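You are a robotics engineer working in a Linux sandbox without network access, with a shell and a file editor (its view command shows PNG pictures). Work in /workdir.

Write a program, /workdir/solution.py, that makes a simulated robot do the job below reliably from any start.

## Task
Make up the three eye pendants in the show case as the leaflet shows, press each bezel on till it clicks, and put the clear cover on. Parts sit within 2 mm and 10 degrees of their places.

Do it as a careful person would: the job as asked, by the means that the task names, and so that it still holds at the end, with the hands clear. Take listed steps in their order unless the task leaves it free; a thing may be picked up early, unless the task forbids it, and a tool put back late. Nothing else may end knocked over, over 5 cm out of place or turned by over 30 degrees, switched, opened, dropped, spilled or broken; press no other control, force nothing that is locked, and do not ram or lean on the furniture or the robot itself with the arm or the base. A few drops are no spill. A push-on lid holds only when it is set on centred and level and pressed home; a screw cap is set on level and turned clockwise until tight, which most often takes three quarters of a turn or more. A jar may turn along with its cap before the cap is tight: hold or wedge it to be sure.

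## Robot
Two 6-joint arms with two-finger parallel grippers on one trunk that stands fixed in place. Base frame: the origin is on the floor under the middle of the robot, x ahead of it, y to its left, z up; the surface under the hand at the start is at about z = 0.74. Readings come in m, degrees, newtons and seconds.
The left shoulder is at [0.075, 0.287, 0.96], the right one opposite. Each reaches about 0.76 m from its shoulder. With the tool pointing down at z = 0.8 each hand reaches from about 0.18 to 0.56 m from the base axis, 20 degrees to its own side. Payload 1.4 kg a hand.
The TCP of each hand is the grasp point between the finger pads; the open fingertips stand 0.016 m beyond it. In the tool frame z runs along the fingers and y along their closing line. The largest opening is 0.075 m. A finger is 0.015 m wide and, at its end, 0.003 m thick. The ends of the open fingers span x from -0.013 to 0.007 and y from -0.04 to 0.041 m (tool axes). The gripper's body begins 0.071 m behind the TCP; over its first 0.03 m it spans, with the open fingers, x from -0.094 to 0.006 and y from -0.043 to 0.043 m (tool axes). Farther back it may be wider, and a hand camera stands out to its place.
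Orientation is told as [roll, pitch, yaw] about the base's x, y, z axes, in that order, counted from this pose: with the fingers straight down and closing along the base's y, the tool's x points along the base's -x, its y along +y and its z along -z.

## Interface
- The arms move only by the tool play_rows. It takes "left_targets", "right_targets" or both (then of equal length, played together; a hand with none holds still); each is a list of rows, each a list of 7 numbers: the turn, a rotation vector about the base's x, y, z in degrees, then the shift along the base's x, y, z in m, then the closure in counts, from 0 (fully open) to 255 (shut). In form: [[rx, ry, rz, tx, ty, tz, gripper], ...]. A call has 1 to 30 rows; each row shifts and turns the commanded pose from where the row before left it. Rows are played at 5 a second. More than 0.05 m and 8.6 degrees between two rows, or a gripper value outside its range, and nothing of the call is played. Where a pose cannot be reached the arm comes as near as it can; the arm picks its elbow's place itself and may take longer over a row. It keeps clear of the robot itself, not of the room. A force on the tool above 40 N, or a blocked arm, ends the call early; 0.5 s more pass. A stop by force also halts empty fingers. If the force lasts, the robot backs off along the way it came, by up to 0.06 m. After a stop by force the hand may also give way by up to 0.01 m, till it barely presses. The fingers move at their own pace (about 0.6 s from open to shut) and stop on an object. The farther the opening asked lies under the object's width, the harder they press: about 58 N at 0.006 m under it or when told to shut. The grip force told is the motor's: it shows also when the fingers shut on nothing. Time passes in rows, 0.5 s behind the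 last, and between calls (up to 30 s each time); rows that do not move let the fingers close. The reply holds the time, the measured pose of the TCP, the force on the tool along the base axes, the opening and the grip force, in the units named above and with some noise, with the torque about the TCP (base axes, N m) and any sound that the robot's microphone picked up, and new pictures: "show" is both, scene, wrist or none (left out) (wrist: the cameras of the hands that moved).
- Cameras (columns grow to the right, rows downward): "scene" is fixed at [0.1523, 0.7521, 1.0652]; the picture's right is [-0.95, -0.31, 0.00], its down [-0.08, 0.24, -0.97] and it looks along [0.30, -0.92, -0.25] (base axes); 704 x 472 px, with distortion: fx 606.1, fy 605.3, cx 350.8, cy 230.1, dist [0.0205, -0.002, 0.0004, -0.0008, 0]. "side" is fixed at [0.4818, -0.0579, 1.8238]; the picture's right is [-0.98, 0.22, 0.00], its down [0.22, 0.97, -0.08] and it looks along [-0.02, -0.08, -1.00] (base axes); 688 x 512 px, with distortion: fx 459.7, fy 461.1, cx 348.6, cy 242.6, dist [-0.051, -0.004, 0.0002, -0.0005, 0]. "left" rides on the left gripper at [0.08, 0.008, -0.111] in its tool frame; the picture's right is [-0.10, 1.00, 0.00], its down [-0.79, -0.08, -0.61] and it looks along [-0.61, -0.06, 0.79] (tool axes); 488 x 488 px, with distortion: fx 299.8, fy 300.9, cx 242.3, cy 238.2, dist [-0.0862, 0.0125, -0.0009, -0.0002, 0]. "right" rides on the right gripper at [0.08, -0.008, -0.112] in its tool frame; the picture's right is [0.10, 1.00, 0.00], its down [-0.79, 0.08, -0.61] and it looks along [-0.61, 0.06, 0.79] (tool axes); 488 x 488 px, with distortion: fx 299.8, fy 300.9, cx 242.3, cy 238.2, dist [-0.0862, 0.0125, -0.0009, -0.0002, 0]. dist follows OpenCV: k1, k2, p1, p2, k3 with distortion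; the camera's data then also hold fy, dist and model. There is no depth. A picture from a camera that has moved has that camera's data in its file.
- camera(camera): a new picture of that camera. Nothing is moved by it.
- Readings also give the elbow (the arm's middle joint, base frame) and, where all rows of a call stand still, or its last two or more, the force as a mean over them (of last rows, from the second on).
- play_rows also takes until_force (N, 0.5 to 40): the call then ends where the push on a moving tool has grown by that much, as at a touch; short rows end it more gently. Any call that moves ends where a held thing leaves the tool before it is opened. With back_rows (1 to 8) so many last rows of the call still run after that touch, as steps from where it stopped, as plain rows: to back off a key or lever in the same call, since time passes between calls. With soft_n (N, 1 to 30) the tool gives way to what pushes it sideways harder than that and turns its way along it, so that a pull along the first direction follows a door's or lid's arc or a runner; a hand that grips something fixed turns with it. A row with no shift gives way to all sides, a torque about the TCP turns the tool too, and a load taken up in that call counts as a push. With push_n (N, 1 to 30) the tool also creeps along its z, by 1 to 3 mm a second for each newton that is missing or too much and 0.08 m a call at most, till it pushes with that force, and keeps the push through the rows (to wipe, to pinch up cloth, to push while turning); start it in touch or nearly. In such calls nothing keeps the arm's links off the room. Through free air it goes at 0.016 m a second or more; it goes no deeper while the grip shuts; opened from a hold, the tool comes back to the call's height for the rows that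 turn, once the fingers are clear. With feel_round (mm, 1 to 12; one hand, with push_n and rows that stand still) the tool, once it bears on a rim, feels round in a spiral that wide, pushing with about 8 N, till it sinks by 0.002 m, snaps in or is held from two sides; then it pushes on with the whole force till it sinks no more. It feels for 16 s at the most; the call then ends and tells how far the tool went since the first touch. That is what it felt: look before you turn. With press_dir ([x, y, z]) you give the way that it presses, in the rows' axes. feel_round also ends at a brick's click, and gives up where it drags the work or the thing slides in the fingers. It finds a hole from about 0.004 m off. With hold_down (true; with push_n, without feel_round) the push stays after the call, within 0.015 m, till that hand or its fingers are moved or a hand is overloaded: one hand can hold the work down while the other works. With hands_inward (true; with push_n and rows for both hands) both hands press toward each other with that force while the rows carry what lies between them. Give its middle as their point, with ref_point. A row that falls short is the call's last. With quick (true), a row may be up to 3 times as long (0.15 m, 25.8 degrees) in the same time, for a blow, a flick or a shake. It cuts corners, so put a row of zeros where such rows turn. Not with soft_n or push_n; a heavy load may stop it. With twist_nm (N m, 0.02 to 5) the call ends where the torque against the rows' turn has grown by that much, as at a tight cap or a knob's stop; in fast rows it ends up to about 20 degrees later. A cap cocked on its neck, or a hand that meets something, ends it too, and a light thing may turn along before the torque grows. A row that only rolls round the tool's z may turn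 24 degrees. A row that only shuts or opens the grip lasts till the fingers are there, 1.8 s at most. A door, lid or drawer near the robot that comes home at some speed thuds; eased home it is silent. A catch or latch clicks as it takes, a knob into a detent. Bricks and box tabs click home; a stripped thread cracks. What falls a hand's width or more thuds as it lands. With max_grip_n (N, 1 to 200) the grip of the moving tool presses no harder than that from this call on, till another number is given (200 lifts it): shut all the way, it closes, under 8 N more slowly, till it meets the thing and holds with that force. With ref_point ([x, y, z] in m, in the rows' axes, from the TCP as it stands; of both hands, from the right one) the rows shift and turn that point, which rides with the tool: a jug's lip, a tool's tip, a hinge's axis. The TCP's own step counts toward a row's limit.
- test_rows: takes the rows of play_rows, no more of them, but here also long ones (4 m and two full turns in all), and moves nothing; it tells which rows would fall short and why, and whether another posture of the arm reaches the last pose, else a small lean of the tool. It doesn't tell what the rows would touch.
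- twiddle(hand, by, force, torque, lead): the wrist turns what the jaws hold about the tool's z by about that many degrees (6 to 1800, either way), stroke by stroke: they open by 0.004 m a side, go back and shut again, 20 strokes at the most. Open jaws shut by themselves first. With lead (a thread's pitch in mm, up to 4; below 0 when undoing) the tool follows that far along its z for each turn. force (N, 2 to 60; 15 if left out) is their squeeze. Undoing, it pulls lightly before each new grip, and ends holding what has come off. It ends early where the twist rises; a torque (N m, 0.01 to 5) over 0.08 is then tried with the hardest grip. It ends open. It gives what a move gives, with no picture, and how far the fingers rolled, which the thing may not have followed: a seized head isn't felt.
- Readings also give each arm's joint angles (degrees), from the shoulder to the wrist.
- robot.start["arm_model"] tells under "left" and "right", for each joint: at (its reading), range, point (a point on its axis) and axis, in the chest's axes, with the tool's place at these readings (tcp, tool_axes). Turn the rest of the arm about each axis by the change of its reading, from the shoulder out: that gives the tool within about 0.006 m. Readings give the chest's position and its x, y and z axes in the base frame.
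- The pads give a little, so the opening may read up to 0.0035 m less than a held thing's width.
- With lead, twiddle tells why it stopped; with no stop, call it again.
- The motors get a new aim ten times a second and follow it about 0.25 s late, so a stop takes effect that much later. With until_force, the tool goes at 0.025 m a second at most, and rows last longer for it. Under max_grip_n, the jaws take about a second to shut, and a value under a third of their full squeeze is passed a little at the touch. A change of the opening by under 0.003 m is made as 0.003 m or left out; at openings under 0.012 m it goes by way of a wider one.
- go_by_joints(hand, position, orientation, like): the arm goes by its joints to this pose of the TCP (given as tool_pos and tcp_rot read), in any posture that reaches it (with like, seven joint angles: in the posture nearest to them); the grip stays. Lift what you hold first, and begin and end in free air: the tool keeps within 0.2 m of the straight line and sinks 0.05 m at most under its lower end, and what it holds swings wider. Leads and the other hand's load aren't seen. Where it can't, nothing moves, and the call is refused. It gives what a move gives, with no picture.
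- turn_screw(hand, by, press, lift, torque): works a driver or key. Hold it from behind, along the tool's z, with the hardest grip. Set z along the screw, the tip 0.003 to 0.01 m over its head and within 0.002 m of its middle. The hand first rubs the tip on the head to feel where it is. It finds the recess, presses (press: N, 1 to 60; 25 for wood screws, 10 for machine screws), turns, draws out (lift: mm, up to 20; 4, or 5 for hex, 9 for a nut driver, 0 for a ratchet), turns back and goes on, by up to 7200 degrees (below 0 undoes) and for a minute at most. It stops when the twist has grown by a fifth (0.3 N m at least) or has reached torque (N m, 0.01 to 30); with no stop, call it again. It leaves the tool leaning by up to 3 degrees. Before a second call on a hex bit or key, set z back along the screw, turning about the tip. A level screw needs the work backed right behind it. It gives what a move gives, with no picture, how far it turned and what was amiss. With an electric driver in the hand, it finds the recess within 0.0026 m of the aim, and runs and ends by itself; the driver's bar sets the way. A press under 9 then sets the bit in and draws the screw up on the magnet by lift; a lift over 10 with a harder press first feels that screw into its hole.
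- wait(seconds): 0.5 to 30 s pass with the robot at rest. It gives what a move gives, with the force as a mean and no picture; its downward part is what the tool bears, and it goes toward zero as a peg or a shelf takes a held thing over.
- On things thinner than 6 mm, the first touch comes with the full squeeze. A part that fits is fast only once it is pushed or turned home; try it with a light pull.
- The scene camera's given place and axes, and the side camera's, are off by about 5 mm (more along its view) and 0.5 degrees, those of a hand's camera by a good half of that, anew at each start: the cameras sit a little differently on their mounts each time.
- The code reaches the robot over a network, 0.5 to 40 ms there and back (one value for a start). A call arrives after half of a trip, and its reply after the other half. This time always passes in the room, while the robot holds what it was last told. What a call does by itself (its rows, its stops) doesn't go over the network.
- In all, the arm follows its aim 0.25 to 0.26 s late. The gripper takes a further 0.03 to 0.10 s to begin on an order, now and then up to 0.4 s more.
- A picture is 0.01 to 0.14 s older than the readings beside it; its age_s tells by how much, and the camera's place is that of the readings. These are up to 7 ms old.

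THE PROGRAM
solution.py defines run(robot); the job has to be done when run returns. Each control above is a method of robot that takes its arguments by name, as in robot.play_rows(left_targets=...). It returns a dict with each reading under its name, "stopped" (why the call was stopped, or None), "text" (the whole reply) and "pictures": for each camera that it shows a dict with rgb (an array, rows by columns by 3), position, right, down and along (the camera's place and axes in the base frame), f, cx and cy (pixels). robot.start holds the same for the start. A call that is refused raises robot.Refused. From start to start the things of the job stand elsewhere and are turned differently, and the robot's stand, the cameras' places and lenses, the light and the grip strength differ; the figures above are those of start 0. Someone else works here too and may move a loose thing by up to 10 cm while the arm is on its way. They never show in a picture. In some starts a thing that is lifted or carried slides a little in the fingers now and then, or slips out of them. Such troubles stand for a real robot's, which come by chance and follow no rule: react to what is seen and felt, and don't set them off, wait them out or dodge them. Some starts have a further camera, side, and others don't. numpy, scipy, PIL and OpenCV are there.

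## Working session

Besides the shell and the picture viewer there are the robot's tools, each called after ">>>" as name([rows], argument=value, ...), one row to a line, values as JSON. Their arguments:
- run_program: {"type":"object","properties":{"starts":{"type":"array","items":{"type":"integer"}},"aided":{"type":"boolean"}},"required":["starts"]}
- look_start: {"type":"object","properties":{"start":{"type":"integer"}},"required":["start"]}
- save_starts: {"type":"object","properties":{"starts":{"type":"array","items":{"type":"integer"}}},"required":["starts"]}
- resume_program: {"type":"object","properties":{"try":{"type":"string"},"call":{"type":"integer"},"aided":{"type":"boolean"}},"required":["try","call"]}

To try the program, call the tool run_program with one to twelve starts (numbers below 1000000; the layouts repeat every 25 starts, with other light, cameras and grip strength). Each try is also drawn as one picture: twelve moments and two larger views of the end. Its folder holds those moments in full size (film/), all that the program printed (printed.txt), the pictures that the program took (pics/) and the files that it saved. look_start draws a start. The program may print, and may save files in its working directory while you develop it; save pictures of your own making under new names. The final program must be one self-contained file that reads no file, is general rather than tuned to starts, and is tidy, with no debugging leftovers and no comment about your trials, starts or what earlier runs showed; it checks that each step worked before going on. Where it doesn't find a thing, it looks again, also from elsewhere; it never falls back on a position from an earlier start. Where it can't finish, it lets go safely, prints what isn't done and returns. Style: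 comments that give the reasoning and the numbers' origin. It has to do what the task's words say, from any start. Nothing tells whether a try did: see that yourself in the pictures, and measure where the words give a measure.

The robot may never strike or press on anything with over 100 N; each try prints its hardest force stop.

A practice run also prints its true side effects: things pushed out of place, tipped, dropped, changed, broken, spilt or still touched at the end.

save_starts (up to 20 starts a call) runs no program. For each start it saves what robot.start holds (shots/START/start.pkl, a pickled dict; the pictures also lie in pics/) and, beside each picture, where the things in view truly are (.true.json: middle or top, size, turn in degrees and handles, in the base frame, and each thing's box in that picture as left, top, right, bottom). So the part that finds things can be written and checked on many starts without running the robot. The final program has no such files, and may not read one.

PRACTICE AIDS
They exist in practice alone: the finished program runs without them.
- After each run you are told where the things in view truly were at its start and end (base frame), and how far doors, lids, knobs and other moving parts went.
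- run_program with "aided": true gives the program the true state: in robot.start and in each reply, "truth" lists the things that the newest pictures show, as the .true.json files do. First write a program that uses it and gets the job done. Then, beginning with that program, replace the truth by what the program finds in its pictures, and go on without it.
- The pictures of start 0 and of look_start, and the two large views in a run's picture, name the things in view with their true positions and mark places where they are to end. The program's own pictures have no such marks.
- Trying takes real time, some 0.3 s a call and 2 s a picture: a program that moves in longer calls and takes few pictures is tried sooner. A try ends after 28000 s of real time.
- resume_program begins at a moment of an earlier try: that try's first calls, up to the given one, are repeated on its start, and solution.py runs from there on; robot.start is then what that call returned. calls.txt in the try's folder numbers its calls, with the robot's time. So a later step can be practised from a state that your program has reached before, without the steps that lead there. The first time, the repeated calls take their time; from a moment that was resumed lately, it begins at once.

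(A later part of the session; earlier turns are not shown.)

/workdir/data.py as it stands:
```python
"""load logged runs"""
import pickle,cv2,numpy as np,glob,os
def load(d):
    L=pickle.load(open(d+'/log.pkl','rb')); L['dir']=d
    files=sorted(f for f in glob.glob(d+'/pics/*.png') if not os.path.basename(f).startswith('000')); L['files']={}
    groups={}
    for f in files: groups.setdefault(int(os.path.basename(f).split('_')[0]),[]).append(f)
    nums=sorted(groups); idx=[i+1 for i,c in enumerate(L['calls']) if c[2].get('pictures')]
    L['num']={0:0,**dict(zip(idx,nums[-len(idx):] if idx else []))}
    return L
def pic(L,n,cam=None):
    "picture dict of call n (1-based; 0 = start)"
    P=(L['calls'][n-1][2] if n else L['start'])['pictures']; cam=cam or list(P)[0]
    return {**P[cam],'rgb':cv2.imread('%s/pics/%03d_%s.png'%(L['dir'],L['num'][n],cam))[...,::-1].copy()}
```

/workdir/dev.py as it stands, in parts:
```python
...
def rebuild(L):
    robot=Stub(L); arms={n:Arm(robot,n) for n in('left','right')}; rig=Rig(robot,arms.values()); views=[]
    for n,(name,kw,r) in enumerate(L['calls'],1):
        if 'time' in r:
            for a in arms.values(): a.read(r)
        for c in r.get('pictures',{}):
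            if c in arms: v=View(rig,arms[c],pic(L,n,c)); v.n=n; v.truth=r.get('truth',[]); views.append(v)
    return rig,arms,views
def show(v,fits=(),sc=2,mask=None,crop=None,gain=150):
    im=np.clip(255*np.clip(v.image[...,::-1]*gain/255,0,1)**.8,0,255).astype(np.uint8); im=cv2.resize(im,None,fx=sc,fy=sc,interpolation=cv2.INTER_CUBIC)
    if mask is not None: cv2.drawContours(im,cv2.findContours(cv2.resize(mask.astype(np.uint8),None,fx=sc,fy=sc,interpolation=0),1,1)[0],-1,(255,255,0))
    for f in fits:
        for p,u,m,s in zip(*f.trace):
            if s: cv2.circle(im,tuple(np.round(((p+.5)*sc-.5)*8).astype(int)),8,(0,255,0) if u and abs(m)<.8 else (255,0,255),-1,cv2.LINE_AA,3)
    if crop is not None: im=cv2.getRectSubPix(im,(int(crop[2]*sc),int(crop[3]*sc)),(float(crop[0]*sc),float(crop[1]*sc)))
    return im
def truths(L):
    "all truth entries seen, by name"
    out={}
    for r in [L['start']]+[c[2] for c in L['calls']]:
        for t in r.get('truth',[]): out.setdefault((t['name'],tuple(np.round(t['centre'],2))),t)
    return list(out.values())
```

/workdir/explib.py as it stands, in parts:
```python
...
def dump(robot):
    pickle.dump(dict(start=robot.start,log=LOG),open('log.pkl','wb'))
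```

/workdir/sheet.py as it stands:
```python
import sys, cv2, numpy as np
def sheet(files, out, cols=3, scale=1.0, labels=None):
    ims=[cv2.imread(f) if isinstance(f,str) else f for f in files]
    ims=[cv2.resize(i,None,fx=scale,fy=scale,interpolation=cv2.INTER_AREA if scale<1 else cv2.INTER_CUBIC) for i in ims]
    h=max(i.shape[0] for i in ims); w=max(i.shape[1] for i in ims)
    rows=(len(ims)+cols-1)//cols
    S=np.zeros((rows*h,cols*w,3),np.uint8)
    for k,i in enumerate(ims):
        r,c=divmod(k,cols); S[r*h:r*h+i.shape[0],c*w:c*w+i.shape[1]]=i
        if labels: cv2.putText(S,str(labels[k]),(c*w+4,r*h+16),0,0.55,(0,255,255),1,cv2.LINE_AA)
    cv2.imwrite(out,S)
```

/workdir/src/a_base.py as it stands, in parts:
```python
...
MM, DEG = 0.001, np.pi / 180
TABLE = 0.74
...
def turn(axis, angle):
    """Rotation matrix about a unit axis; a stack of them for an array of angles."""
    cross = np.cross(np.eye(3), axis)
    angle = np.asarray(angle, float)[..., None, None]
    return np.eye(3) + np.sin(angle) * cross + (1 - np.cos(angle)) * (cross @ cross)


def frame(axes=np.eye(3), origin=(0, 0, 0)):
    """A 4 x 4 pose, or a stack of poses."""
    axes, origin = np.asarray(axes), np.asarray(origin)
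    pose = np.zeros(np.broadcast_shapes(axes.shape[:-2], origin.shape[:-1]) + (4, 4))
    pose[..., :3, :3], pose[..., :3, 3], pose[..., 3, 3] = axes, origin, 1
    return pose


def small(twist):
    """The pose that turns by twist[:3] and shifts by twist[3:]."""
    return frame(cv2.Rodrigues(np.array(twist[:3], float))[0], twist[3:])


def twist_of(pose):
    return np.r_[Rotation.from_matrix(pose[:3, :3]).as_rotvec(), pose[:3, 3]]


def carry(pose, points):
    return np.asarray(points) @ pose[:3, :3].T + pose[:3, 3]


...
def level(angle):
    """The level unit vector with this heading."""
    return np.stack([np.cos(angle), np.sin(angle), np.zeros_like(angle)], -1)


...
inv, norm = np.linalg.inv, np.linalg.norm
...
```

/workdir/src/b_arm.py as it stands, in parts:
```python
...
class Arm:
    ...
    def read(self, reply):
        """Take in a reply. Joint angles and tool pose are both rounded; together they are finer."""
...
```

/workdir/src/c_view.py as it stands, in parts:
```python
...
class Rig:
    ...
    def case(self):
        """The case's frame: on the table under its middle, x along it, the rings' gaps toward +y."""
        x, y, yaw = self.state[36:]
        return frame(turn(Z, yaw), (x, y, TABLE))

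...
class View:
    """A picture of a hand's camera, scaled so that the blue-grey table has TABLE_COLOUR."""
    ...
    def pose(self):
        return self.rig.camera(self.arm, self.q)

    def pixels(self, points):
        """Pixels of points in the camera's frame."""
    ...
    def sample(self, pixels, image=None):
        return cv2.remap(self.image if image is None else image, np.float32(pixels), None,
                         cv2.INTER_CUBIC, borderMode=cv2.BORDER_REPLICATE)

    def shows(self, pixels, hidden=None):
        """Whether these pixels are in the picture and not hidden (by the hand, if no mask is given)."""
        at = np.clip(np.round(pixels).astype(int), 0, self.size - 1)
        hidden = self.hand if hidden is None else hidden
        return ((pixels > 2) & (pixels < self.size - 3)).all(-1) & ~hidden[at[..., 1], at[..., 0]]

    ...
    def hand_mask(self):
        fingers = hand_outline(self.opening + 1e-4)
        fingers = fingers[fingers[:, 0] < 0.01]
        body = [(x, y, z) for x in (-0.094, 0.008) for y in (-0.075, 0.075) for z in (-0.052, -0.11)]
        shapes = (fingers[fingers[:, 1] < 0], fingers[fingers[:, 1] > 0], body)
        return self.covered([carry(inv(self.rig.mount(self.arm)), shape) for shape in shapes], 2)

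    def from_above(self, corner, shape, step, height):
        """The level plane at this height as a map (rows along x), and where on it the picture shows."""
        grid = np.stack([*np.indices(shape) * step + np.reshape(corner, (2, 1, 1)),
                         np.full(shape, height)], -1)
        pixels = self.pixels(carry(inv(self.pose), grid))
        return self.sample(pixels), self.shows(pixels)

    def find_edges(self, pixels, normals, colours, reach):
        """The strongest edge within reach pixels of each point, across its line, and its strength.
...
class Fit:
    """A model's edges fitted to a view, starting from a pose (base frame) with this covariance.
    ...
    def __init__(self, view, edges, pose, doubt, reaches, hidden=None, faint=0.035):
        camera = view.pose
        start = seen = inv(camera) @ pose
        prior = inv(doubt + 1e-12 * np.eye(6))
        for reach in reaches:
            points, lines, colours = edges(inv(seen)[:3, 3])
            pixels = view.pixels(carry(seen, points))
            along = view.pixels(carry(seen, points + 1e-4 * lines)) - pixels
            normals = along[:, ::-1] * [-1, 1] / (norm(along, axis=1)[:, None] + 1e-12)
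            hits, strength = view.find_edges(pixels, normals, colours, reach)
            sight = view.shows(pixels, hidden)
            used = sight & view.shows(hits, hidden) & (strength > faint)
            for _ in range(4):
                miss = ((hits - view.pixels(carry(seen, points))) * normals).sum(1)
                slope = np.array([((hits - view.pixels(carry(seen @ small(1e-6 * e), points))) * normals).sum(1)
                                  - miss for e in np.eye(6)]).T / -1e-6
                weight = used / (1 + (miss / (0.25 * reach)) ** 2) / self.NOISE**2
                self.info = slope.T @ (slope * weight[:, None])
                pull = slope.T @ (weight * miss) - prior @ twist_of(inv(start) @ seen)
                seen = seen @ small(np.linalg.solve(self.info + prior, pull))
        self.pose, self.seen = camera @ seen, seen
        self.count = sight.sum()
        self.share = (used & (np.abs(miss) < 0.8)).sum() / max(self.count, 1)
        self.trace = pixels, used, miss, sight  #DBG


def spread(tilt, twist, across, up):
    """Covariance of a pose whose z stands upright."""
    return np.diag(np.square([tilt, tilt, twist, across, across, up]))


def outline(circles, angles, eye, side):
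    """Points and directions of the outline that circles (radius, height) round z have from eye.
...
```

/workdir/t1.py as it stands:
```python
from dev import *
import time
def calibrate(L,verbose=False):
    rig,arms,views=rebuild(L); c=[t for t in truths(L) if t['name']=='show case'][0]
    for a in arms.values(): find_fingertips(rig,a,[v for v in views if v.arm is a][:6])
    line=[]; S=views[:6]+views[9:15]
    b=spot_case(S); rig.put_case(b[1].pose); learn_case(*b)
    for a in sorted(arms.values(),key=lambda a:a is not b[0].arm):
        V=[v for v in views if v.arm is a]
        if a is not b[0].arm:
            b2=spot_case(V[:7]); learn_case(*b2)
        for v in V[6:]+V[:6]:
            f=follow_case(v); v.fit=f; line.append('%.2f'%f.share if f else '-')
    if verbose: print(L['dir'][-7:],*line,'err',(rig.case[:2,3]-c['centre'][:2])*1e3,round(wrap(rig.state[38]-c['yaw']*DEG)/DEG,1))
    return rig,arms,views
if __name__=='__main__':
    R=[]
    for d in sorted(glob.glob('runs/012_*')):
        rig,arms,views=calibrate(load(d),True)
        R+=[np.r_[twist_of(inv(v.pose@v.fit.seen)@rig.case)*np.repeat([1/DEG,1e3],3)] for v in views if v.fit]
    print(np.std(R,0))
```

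View /workdir/tmp/s.png

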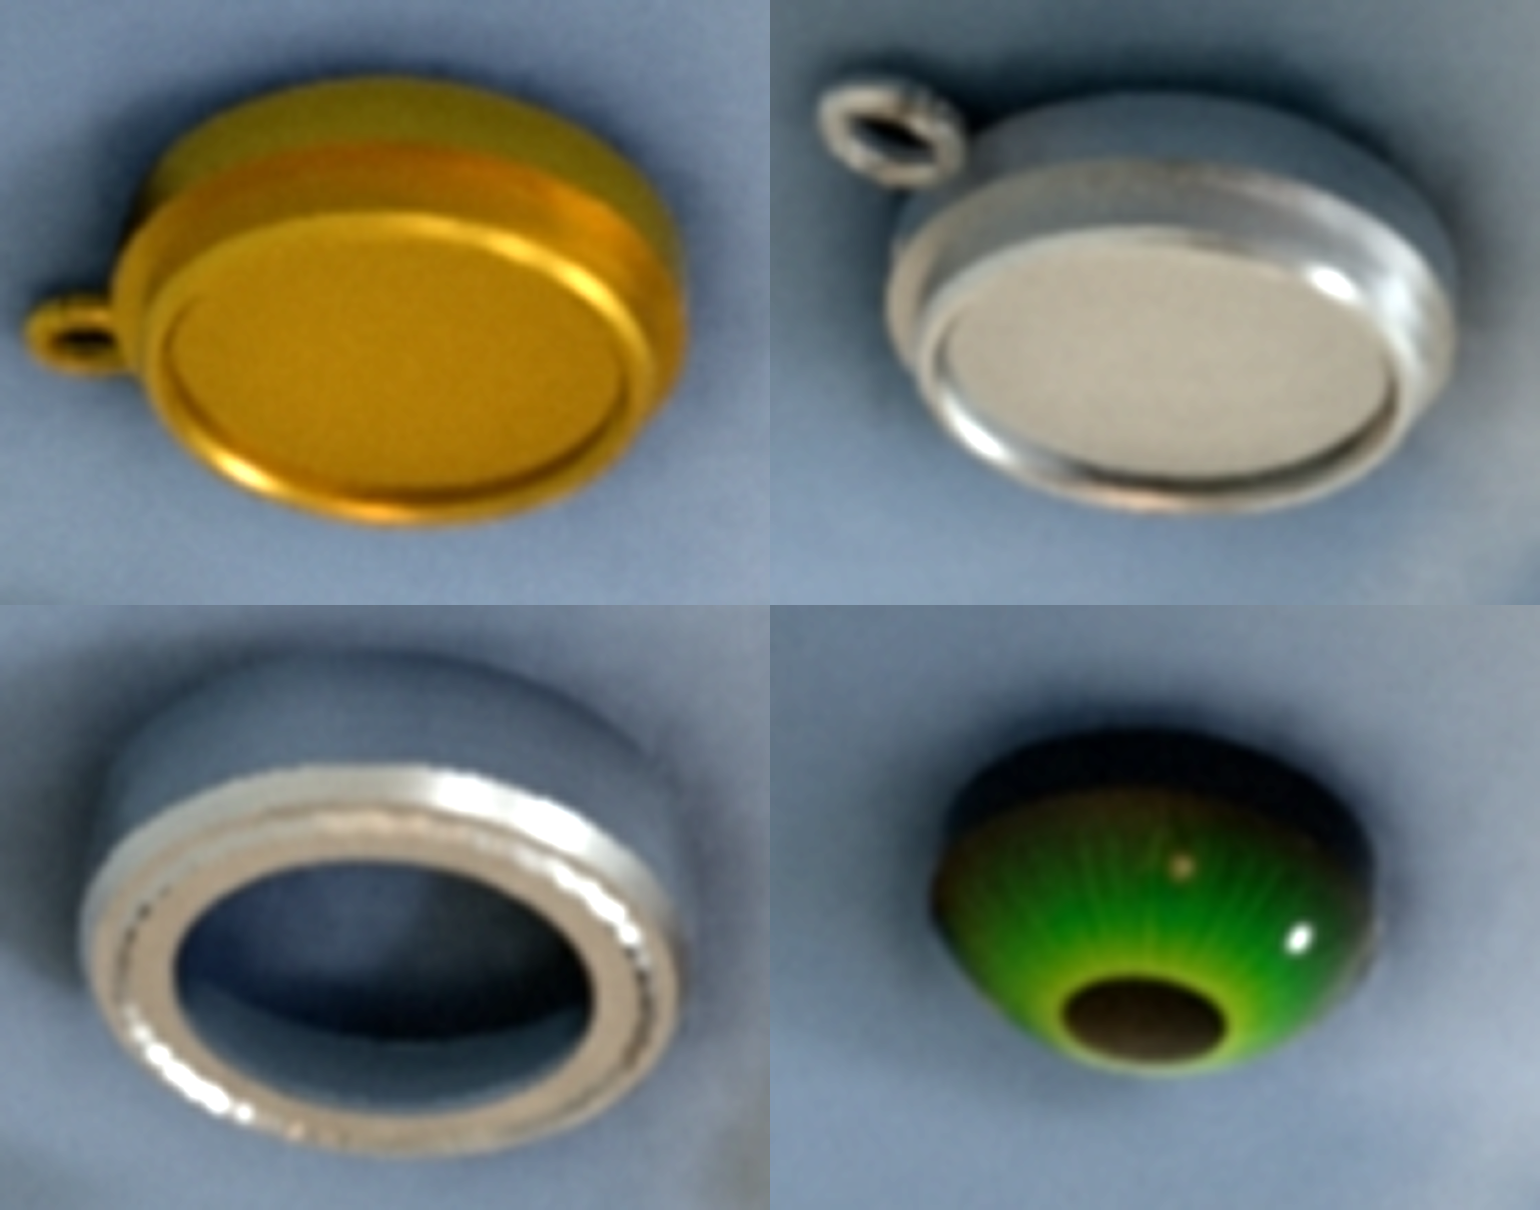

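```bash
cd /workdir
cat > t4.py <<'E'
from dev import *
import t1
R={}
for d in sorted(glob.glob('runs/012_*')):
    L=load(d); rig,arms,views=t1.calibrate(L)
    R[d]=rig.state,rig.doubt
pickle.dump(R,open('tmp/rigs.pkl','wb'))
print([c[2]['truth'][:2] for c in L['calls'] if c[2].get('truth')][3])
print([(t['name'],t.get('tilt')) for t in truths(L)])
E
python t4.py; cat >> dev.py <<'E'
def calibrated(d):
    L=load(d); rig,arms,views=rebuild(L); rig.state,rig.doubt=[x.copy() for x in pickle.load(open('/workdir/tmp/rigs.pkl','rb'))[d]]
    for v in views: v.hand=v.hand_mask()
    return L,rig,arms,views
E
```

```text
[{'name': 'show case', 'centre': [0.626, -0.072, 0.755], 'size': [0.192, 0.086, 0.03], 'yaw': -48.0, 'tilt': 0, 'foot_top_z': [0.74, 0.77]}, {'name': 'locket back', 'centre': [0.541, -0.29, 0.744], 'size': [0.039, 0.048, 0.009], 'yaw': 120.0, 'tilt': 0, 'foot_top_z': [0.74, 0.749]}]
[('show case', 0), ('locket back', 0), ('locket eye', 21), ('locket back', 0), ('locket eye', 0), ('locket back', 0), ('locket eye', 0), ('case cover', 0), ('snap bezel', 0), ('snap bezel', 0), ('snap bezel', 0), ('clay horn', 0), ('dragon eye', 0), ('clay horn', 0), ('clay eyelid', 0), ('clay horn', 0), ('drying board', 0), ('clay horn', 0), ('leaflet', 0)]
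```

```bash
cd /workdir; cat >> dev.py <<'E'
KEYS=['back gold','eye green','back silver','eye blue','back black','eye orange','cover','bezel gold','bezel silver','bezel black']
def true_parts(L):
    "key -> truth; order of the truth lists gives the colour (needs all in view somewhere)"
    lists=[r['truth'] for r in [L['start']]+[c[2] for c in L['calls']] if r.get('truth')]
    key=lambda t:(t['name'],tuple(np.round(t['centre'],2)))
    out={}
    for name,keys in(('locket back',KEYS[0:6:2]),('locket eye',KEYS[1:6:2]),('snap bezel',KEYS[7:]),('case cover',['cover']),('show case',['case'])):
        items={key(t):t for l in lists for t in l if t['name']==name}
        before={k:set() for k in items}
        for l in lists:
            ks=[key(t) for t in l if t['name']==name]
            for i,k in enumerate(ks): before[k]|=set(ks[:i])
        for _ in range(3):
            for k in before: before[k]|=set().union(*[before[j] for j in before[k]])
        for kk,k in zip(keys,sorted(items,key=lambda k:len(before[k]))): out[kk]=items[k]
    return out
E
cat > t5.py <<'E'
from dev import *
rng=np.random.default_rng(0); rows={k:[] for k in KEYS}
for d in sorted(glob.glob('runs/012_*')):
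    L,rig,arms,views=calibrated(d); T=true_parts(L); c=T['case']
    fix=rig.case@inv(frame(turn(Z,c['yaw']*DEG),(*c['centre'][:2],TABLE)))
    for k in KEYS:
        p=carry(fix,T[k]['centre']); o=[]
        for v in views:
            top,sh=v.from_above(p[:2]-.04,(80,80),MM,TABLE+9*MM)
            if sh[20:60,20:60].all(): o.append(top)
        rows[k]+=[np.clip(255*np.clip(o[i][...,::-1]*.62,0,1)**.8,0,255).astype(np.uint8) for i in rng.permutation(len(o))[:2]]+[np.zeros((80,80,3),np.uint8)]*max(0,2-len(o))
sheet(sum(rows.values(),[]),'tmp/s.png',20,1)
E
python t5.py
```

```text
(no output)
```

View /workdir/tmp/s.png

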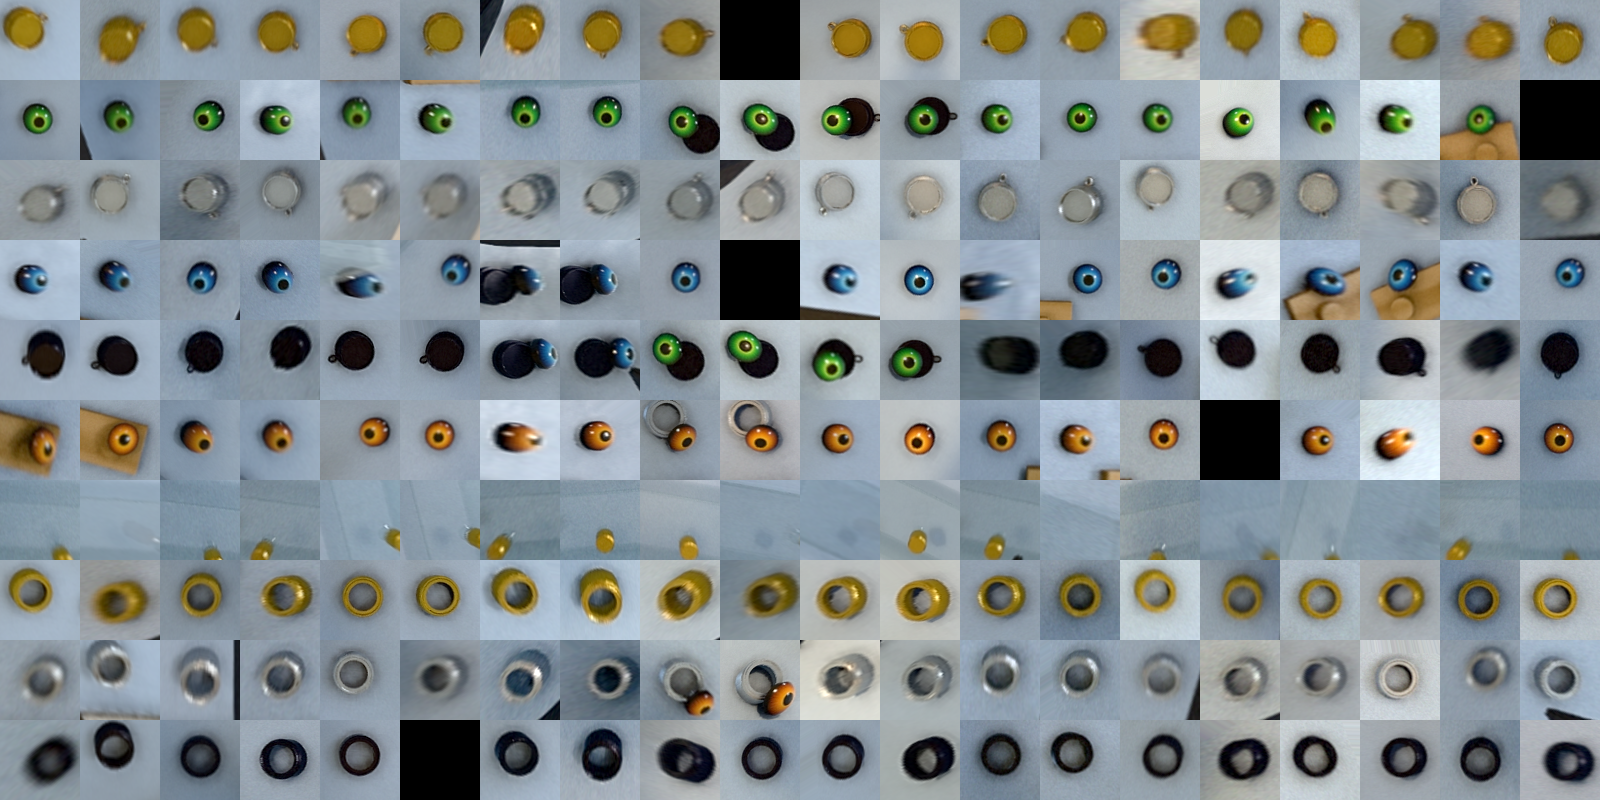

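```bash
cd /workdir; python - <<'E'
s=open('src/c_view.py').read()
a=s.index("            along = view.pixels(carry(seen, points + 1e-4 * lines)) - pixels")
b=s.index("        self.pose, self.seen = camera @ seen, seen")
s=s[:a]+'''            motion = (view.pixels(carry(seen, points + 1e-5 * np.eye(3)[:, None])) - pixels) / 1e-5
            along = np.einsum("kni,nk->ni", motion, lines)
            normals = along[:, ::-1] * [-1, 1] / (norm(along, axis=1)[:, None] + 1e-12)
            hits, strength = view.find_edges(pixels, normals, colours, reach)
            sight = view.shows(pixels, hidden)
            used = sight & view.shows(hits, hidden) & (strength > faint)
            across = np.einsum("kni,ni->nk", motion, normals)
            slope = np.hstack([np.cross(points, across), across])
            miss = offset = ((hits - pixels) * normals).sum(1)
            strayed = prior @ twist_of(inv(start) @ seen)
            for _ in range(5):
                weight = used / (1 + (miss / (0.25 * reach)) ** 2) / self.NOISE**2
                self.info = slope.T @ (slope * weight[:, None])
                step = np.linalg.solve(self.info + prior, slope.T @ (weight * offset) - strayed)
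                miss = offset - slope @ step
            seen = seen @ small(step)
'''+s[b:]
open('src/c_view.py','w').write(s)
E
time python t1.py | cut -c1-130
cat > src/e_parts.py <<'E'
# ---------------------------------------------------------------- the parts

# Profiles as circles (radius, height), measured in close pictures.
DOME = [(17.5 * np.sin(a), 17.5 * np.cos(a) - 5.5) for a in np.linspace(59, 0, 10) * DEG]
BODY = {"back": np.array([(19.5, 0), (19.5, 5.6), (17, 8.6), (16.4, 9)]) * MM,
        "eye": np.array([(15, 0), *DOME]) * MM,
        "bezel": np.array([(20.5, 0), (20.5, 8), (19.3, 9.3)]) * MM}
# The back's recess, the eye's pupil and the bezel's hole.
INNER = {"back": np.array([(15.3, 9), (15.3, 7.4)]) * MM,
         "eye": np.array([(5.3, 11.2)]) * MM,
         "bezel": np.array([(14, 9.3), (17.3, 0)]) * MM}


def part_edges(kind, count=48):
    def edges(eye):
        angles = np.linspace(0, 2 * np.pi, count, endpoint=False)
        outer, inner = outline(BODY[kind], angles, eye, 1), outline(INNER[kind], angles[::2], eye, -1)
        points, lines = (np.vstack(pair) for pair in zip(outer, inner))
        return points, lines, np.zeros_like(points)

    return edges
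E
cat > t6.py <<'E'
from dev import *
import kin
# profile check on the close-ups of run 008 (old log format)
import json
ims=[]
class R: 
    def camera(s,a,q): return s.T
for n,kind,(x,y) in (('018','back',(790-312*2,410-312)),('044','back',(480-312,1055-936)),('027','bezel',(170,715-624)),('033','eye',(785-624,738-624))):
    J=json.load(open('runs/008_start0/pics/%s_right.json'%n)); J['rgb']=cv2.imread('runs/008_start0/pics/%s_right.png'%n)[...,::-1]
    r=R(); r.T=frame(np.array([J[k] for k in('right','down','along')]).T,J['position'])
    class A: q=np.zeros(6); opening=.075
    View.hand_mask=lambda s:np.zeros((488,488),bool)
    v=View(r,A,J); c=np.array([112+x/1.2,y/1.2]); ray=r.T[:3,:3]@np.r_[(c-v.centre)/v.focal,1]
    w={'back':576,'bezel':605,'eye':440}[kind]/5.5; d=2*BODY[kind][0,0]*v.focal[0]/w
    P=frame(origin=r.T[:3,3]+ray*d-.005*Z)
    f=Fit(v,part_edges(kind,96),P,spread(5*DEG,1e-3,.01,.01),(8,6,4,3,2,2)); print(kind,f.share,f.pose[:3,2],f.pose[2,3])
    im=show(v,[f],5.5,crop=(*c,140,110))
    ims.append(im)
sheet(ims,'tmp/s.png',2)
E
python t6.py
```

```text
start10 0.94 0.88 0.92 - - - - 0.99 0.98 0.86 0.94 0.91 - - - 0.96 0.84 0.83 err [5.04 5.  ] -0.4
start13 0.95 0.91 0.94 - - - 0.91 0.91 0.90 0.92 0.92 0.89 - - - 0.95 0.87 0.84 err [11.95 -0.91] 0.4
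start14 0.97 0.93 0.95 0.87 - - 0.95 0.93 0.86 0.90 0.86 0.94 - - - 0.86 0.90 - err [ 6.26 15.16] 2.1
start19 0.92 0.91 0.96 0.93 - - - - 0.92 0.91 0.96 0.95 - - - - 0.99 0.91 err [ 4.19 -1.69] -0.9
start20 0.91 0.89 0.93 0.94 - - 0.96 0.96 0.94 0.91 0.96 0.99 - - - 0.96 0.98 0.96 err [ 5.96 -4.53] 0.1
start22 0.89 0.92 0.92 0.94 - - 0.99 0.92 0.94 0.94 0.87 0.92 0.83 - - 0.95 0.82 0.88 err [-2.28 -2.23] -0.1
start27 0.98 0.95 0.89 0.99 1.00 - 0.97 0.96 - - 0.87 0.94 - - - 0.91 0.76 - err [-9.2   4.05] 0.6
_start3 0.89 0.96 0.96 0.98 - - 0.94 0.92 0.95 0.87 0.89 0.91 - - - 0.94 0.87 0.98 err [4.57 5.7 ] 0.8
start32 0.95 0.88 0.91 - - - 0.95 0.93 0.98 0.91 0.90 0.91 0.87 0.93 - 0.96 0.88 0.94 err [ 5.76 -4.64] -0.3
start41 0.90 0.88 0.80 - - - 0.88 0.91 - 0.98 0.92 0.85 0.85 0.89 - 0.90 0.90 0.90 err [-3.32 -2.45] -0.2
[0.18 0.13 0.09 1.06 1.03 1.22]
back 0.625 [-0.03 -0.01  1.  ] 0.7345999882412982
back 0.5208333333333334 [-0.02  0.02  1.  ] 0.7331322636131743
bezel 0.5763888888888888 [0.08 0.07 0.99] 0.7318907122039506
eye 0.7222222222222222 [0.03 0.05 1.  ] 0.7340281198401895
real	0m32.106s
user	0m31.918s
sys	0m0.860s
```

View /workdir/tmp/s.png

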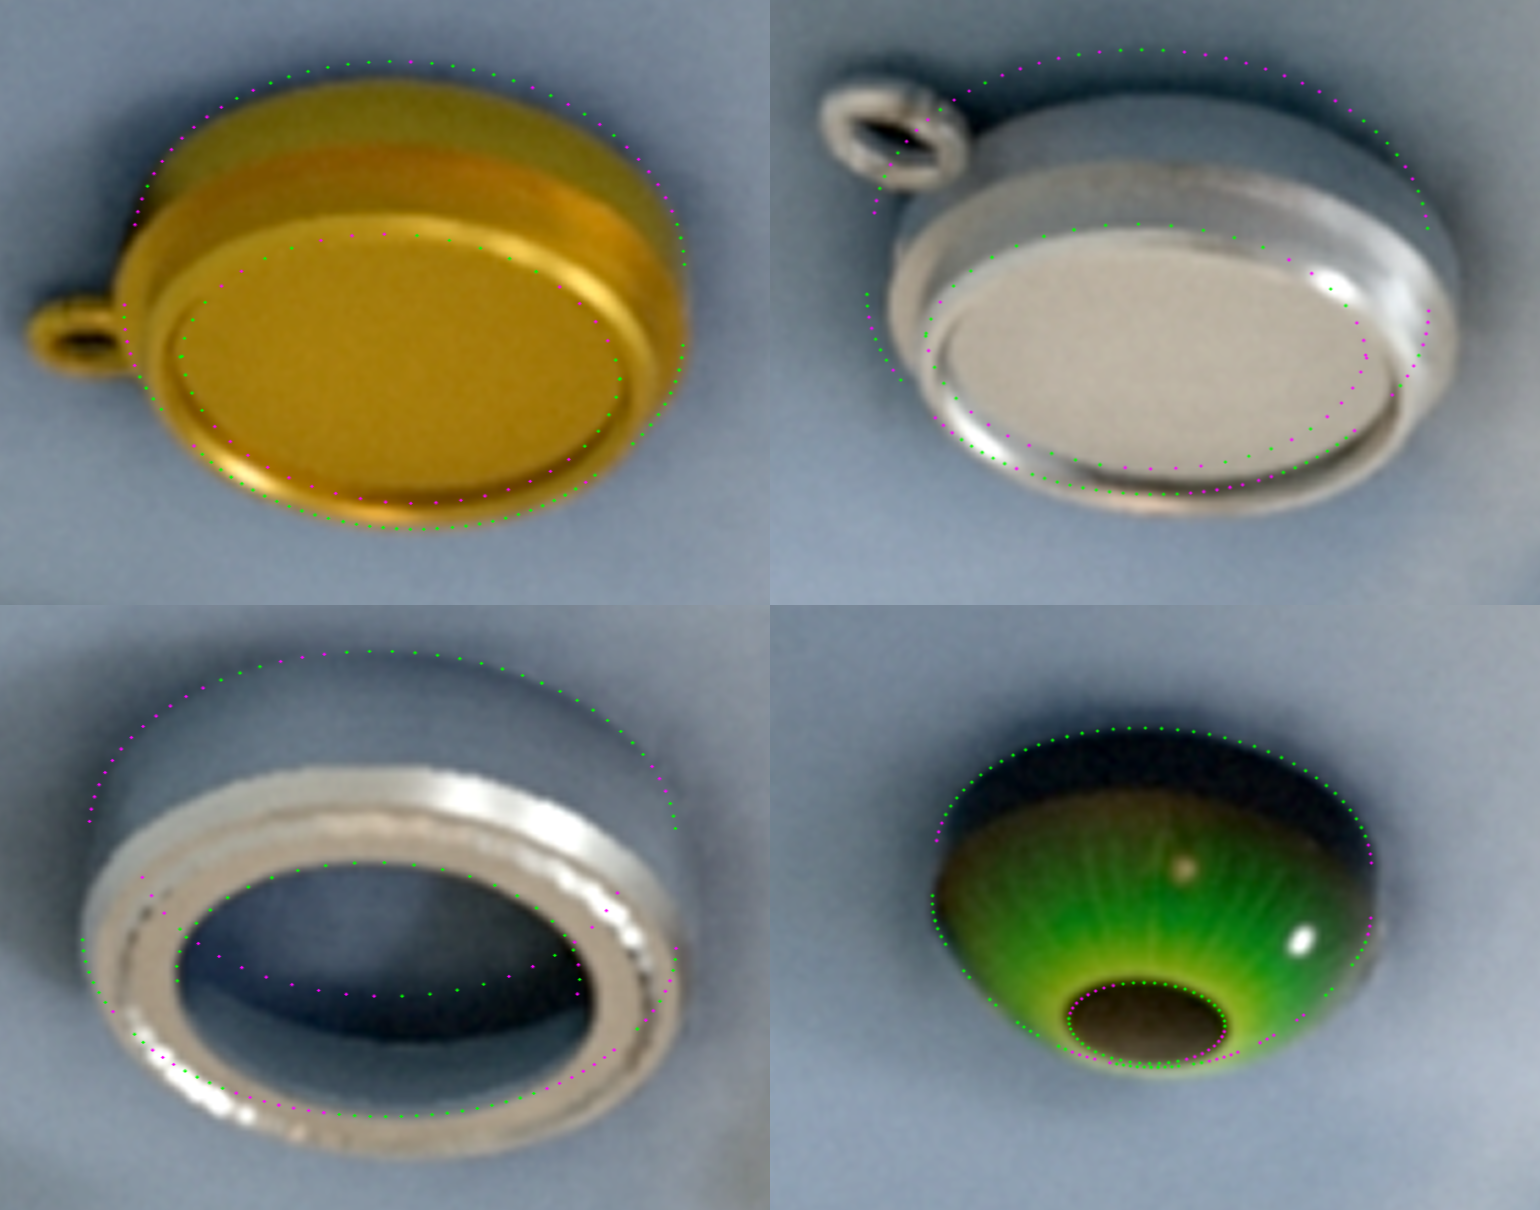

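```bash
cd /workdir; cat > t7.py <<'E'
from dev import *
import json
from scipy.optimize import least_squares
class R: 
    def camera(s,a,q): return s.T
View.hand_mask=lambda s:np.zeros((488,488),bool)
class A: q=np.zeros(6); opening=.075
def go(n,xy,org,Rad,groups,init):
    J=json.load(open('runs/008_start0/pics/%s_right.json'%n)); J['rgb']=cv2.imread('runs/008_start0/pics/%s_right.png'%n)[...,::-1]
    r=R(); r.T=frame(np.array([J[k] for k in('right','down','along')]).T,J['position']); v=View(r,A,J)
    c=np.array([112+xy[0]/1.2,xy[1]/1.2]); ray=r.T[:3,:3]@np.r_[(c-v.centre)/v.focal,1]; p0=r.T[:3,3]+ray*.11
    ang=np.linspace(0,2*np.pi,2000)
    def res(x):
        P=frame(origin=p0)@small(np.r_[x[:2]*DEG,0,x[2:5]*MM]); C=x[5:].reshape(-1,2); out=[x[0]/8,x[1]/8,(C[0,0]-Rad)*5,C[0,1]*5,(C[1,0]-Rad)*5]
        for (rr,z),pts in zip(C,groups):
            px=v.pixels(carry(inv(r.T)@P,(level(ang)*rr+Z*z)*MM))
            for p in pts: out.append(norm(px-(c+(np.array(p)-org-[384.5,302])/5.5),axis=1).min())
        return np.r_[out,(C-init).ravel()*.03]
    s=least_squares(res,np.r_[np.zeros(5),np.ravel(init)],diff_step=None,x_scale=1,jac='3-point'); print(n,'tilt',s.x[:2],'rms',np.sqrt(np.mean(s.fun**2)).round(2),s.x[5:].reshape(-1,2).round(1).tolist())
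go('018',(790-624,98),(0,0),19.5,[[(400,76),(250,105),(560,112),(650,190),(170,160)],[(400,142),(250,165),(560,178),(650,250),(112,300),(688,330)],[(400,210),(400,527),(141,355),(657,375)],[(400,484),(170,350),(626,380)],[(400,236),(300,246),(500,255)]],np.array([(19.5,0),(19.5,5.6),(17,8.7),(15.3,7.4),(15.3,9)]))
go('044',(168,119),(770,0),19.5,[[(1150,92),(1050,105),(1280,110),(1400,180)],[(1150,160),(1020,178),(1300,190),(886,300),(1455,330)],[(1150,226),(1180,514),(914,360),(1424,380)],[(1180,478),(948,360),(1385,380)]],np.array([(19.5,0),(19.5,5.6),(17,8.7),(15.3,7.4)]))
go('027',(170,91),(0,605),20.5,[[(380,649),(250,672),(520,675),(620,730)],[(380,765),(250,782),(520,790),(80,950),(685,990)],[(400,1158),(250,1130),(380,800)],[(380,859),(400,1113),(175,972),(594,998)],[(400,1041),(300,1025),(500,1030)]],np.array([(20.5,0),(20.5,7.5),(19.5,9),(14,9),(17.3,0)]))
go('033',(161,114),(770,605),15,[[(1140,728),(1020,752),(1270,755),(960,800),(1345,810)],[(1140,790),(1020,810),(1270,818),(931,900),(1380,930)],[(1140,977),(1145,1066),(1060,1015),(1228,1026)]],np.array([(15,0),(15,3.5),(5.3,11.2)]))
E
python t7.py
```

```text
018 tilt [-0.39  0.07] rms 0.26 [[19.4, 0.0], [19.6, 4.6], [17.5, 7.4], [15.9, 4.5], [14.8, 7.0]]
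044 tilt [0.51 1.57] rms 0.24 [[19.5, 0.0], [19.5, 4.7], [17.4, 7.4], [15.2, 5.7]]
027 tilt [-0.65  1.51] rms 0.16 [[20.5, -0.0], [20.5, 7.9], [19.7, 9.5], [14.2, 9.0], [18.6, -0.0]]
033 tilt [1.59 0.13] rms 2.29 [[15.0, -0.0], [15.0, 4.3], [19.3, 22.2]]
```

```bash
cd /workdir; cat > src/e_parts.py <<'E'
# ---------------------------------------------------------------- the parts

# Profiles as circles (radius, height), measured in close pictures.
DOME = [(17.5 * np.sin(a), 17.5 * np.cos(a) - 5.5) for a in np.linspace(59, 0, 10) * DEG]
BODY = {"back": np.array([(19.5, 0), (19.5, 4.7), (17.5, 7.3), (16.5, 8.5)]) * MM,
        "eye": np.array([(15, 0), *DOME]) * MM,
        "bezel": np.array([(20.5, 0), (20.5, 7.9), (19.5, 9.4)]) * MM}
PUPIL = np.array([(5.5, 11.2)]) * MM
HOLE = np.array([(14.1, 9.2), (18.6, 0)]) * MM
# Weights of red, green and blue for something that is higher on a part than on the table.
DARK, YELLOW, WARM = np.array([(-0.33, -0.33, -0.33), (0.4, 0, -0.5), (1.6, 0, -1.1)])


class Part:
    """A back, an eye or a bezel. Its frame is in the middle of its underside; a back's lug is at +y."""

    def __init__(self, kind, colour, seat):
        self.kind, self.colour, self.seat = kind, colour, seat
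        self.name = f"{colour} {kind}"
        self.radius, self.height = BODY[kind].max(0)
        self.pose = None

    def edges(self, eye):
        """Edges for Fit. A silver wall mirrors the table, so there only the top's outline counts."""
        angles = np.linspace(0, 2 * np.pi, 48, endpoint=False)
        silver = self.colour == "silver"
        inward = {"gold": YELLOW, "silver": WARM}.get(self.colour, DARK)
        lines = [(BODY[self.kind][int(silver):], angles, 1, inward)]
        if self.kind == "bezel":
            lines.append((HOLE[:1] if silver else HOLE, angles[::2], -1, -inward))
        if self.kind == "eye":
            lines.append((PUPIL, angles[::2], 1, DARK))
        parts = [(*outline(circles, at, eye, side), np.tile(colour, (len(at), 1)))
                 for circles, at, side, colour in lines]
        return [np.vstack(column) for column in zip(*parts)]


def slide(view, edges, pose, shifts, hidden=None):
    """The pose, out of these shifts of it (its own axes), at which most of the edges show."""
    seen = inv(view.pose) @ pose
    points, lines, colours = edges(inv(seen)[:3, 3])
    along = view.pixels(carry(seen, points + 1e-4 * lines)) - view.pixels(carry(seen, points))
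    normals = along[:, ::-1] * [-1, 1] / (norm(along, axis=1)[:, None] + 1e-12)
    pixels = view.pixels(carry(seen, points + shifts[:, None]))
    rise = ((view.sample(pixels + 1.2 * normals) - view.sample(pixels - 1.2 * normals)) * colours).sum(-1)
    score = (np.tanh(rise / 0.15) * view.shows(pixels, hidden)).mean(1)
    return pose @ frame(origin=shifts[score.argmax()]), score.max()


def square(half, step):
    steps = np.arange(-round(half / step), round(half / step) + 1) * step
    return np.array([(x, y, 0) for x in steps for y in steps])
E
cat > t8.py <<'E'
from dev import *
rng=np.random.default_rng(0); rows={k:[] for k in KEYS if k!='cover'}; D=[]
for d in sorted(glob.glob('runs/012_*')):
    L,rig,arms,views=calibrated(d); T=true_parts(L); c=T['case']
    fix=rig.case@inv(frame(turn(Z,c['yaw']*DEG),(*c['centre'][:2],TABLE)))
    for k in rows:
        part=Part(*k.split(),0); p=carry(fix,T[k]['centre']); o=[]
        for v in views:
            top,sh=v.from_above(p[:2]-.03,(20,20),3*MM,TABLE+9*MM); ray=v.pose[:3,3]-p
            if not sh.all() or ray[2]/norm(ray)<.55: continue
            P,s=slide(v,part.edges,frame(origin=(*p[:2],TABLE)),square(.018,1.5*MM))
            f=Fit(v,part.edges,P,spread(2*DEG,1e-3,3*MM,2*MM),(2,1.5,1.5))
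            col=lambda r,z:np.median(v.sample(v.pixels(carry(f.seen,(level(np.linspace(0,6.2,24))*r+z*Z)*MM))[None])[0],0)
            D.append(dict(d=d,k=k,s=s,share=f.share,pos=f.pose[:3,3],true=p,n=v.n,arm=v.arm.name,tilt=T[k]['tilt'],cos=ray[2]/norm(ray),dist=norm(ray),top={'back':col(9,6),'eye':col(8.5,9.8),'bezel':col(16.5,9.3)}[part.kind],mid=col(2,11 if part.kind=='eye' else 5),out=col(33,0)))
            c0=v.pixels(carry(f.seen,[0,0,.005])); w=norm(ray)/300; sc=int(np.clip(round(w/.0004),1,4))
            o.append(cv2.resize(show(v,[f],sc,crop=(*c0,.065/w,.065/w)),(120,120),interpolation=cv2.INTER_AREA))
        rows[k]+=[o[i] for i in rng.permutation(len(o))[:1]]+[np.zeros((120,120,3),np.uint8)]*max(0,1-len(o))
sheet(sum(rows.values(),[]),'tmp/s.png',10,1); pickle.dump(D,open('tmp/D.pkl','wb'))
for k in rows:
    E=[e for e in D if e['k']==k and e['tilt']<3]; pc=lambda x:np.percentile(x,[2,50,98]).round(2).tolist(); t=np.array([e['top'] for e in E]); o=np.array([e['out'] for e in E]); m=np.array([e['mid'] for e in E])
    print(k,len(E),'s',pc([e['s'] for e in E]),'sh',pc([e['share'] for e in E]),'\n   R',pc(t[:,0]),'G/R',pc(t[:,1]/t[:,0]),'B/R',pc(t[:,2]/t[:,0]),'relB/R',pc(t[:,2]/t[:,0]/o[:,2]*o[:,0]),'mid',pc(m.mean(1)),'mid/top',pc(m.mean(1)/t.mean(1)))
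print('out',pc([e['out'][0]/e['out'][2] for e in D]),pc([e['out'][1]/e['out'][2] for e in D]),pc([e['out'][2] for e in D]))
E
python t8.py
```

```text
back gold 24 s [-0.02, 0.04, 0.15] sh [0.0, 0.04, 0.16] 
   R [0.61, 0.79, 1.0] G/R [0.97, 1.11, 1.18] B/R [0.89, 1.21, 1.37] relB/R [0.78, 1.0, 1.05] mid [0.63, 0.86, 1.08] mid/top [0.9, 0.99, 1.04]
eye green 29 s [0.09, 0.16, 0.32] sh [0.13, 0.24, 0.39] 
   R [0.11, 0.78, 1.13] G/R [1.03, 1.14, 4.02] B/R [0.43, 1.18, 1.29] relB/R [0.36, 0.97, 1.13] mid [0.31, 0.87, 1.18] mid/top [0.95, 1.01, 3.46]
back silver 21 s [0.04, 0.08, 0.18] sh [0.05, 0.1, 0.43] 
   R [0.49, 0.74, 1.0] G/R [1.0, 1.09, 1.15] B/R [0.96, 1.15, 1.27] relB/R [0.76, 0.99, 1.07] mid [0.43, 0.76, 1.08] mid/top [0.77, 0.99, 1.1]
eye blue 22 s [0.11, 0.16, 0.22] sh [0.09, 0.22, 0.42] 
   R [0.08, 0.72, 0.95] G/R [1.1, 1.16, 3.3] B/R [1.2, 1.36, 5.26] relB/R [0.99, 1.03, 4.26] mid [0.49, 0.84, 1.09] mid/top [0.99, 1.01, 2.28]
back black 25 s [-0.02, 0.04, 0.16] sh [0.03, 0.08, 0.27] 
   R [0.14, 0.73, 1.07] G/R [1.04, 1.13, 2.66] B/R [0.74, 1.24, 1.44] relB/R [0.62, 0.99, 1.03] mid [0.23, 0.77, 1.11] mid/top [0.41, 0.98, 1.45]
eye orange 20 s [0.11, 0.17, 0.25] sh [0.18, 0.25, 0.37] 
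   R [0.45, 0.68, 1.01] G/R [0.63, 0.83, 1.18] B/R [0.14, 0.31, 1.36] relB/R [0.11, 0.24, 1.1] mid [0.46, 0.7, 1.08] mid/top [0.96, 1.21, 1.83]
bezel gold 29 s [0.08, 0.16, 0.27] sh [0.11, 0.15, 0.26] 
   R [0.45, 0.74, 1.03] G/R [0.89, 1.01, 1.18] B/R [0.59, 0.96, 1.21] relB/R [0.47, 0.83, 0.99] mid [0.09, 0.26, 0.44] mid/top [0.14, 0.34, 0.73]
bezel silver 24 s [0.2, 0.35, 0.62] sh [0.28, 0.49, 0.64] 
   R [0.35, 0.47, 0.65] G/R [1.02, 1.1, 1.3] B/R [1.01, 1.16, 1.57] relB/R [0.85, 0.99, 1.15] mid [0.33, 0.58, 0.77] mid/top [0.67, 1.07, 1.55]
bezel black 22 s [0.1, 0.18, 0.3] sh [0.14, 0.22, 0.3] 
   R [0.24, 0.72, 0.97] G/R [1.04, 1.09, 1.46] B/R [1.06, 1.17, 1.83] relB/R [0.9, 0.98, 1.39] mid [0.02, 0.06, 0.39] mid/top [0.02, 0.1, 0.52]
out [0.72, 0.82, 1.02] [0.85, 0.91, 1.03] [0.75, 0.99, 1.24]
```

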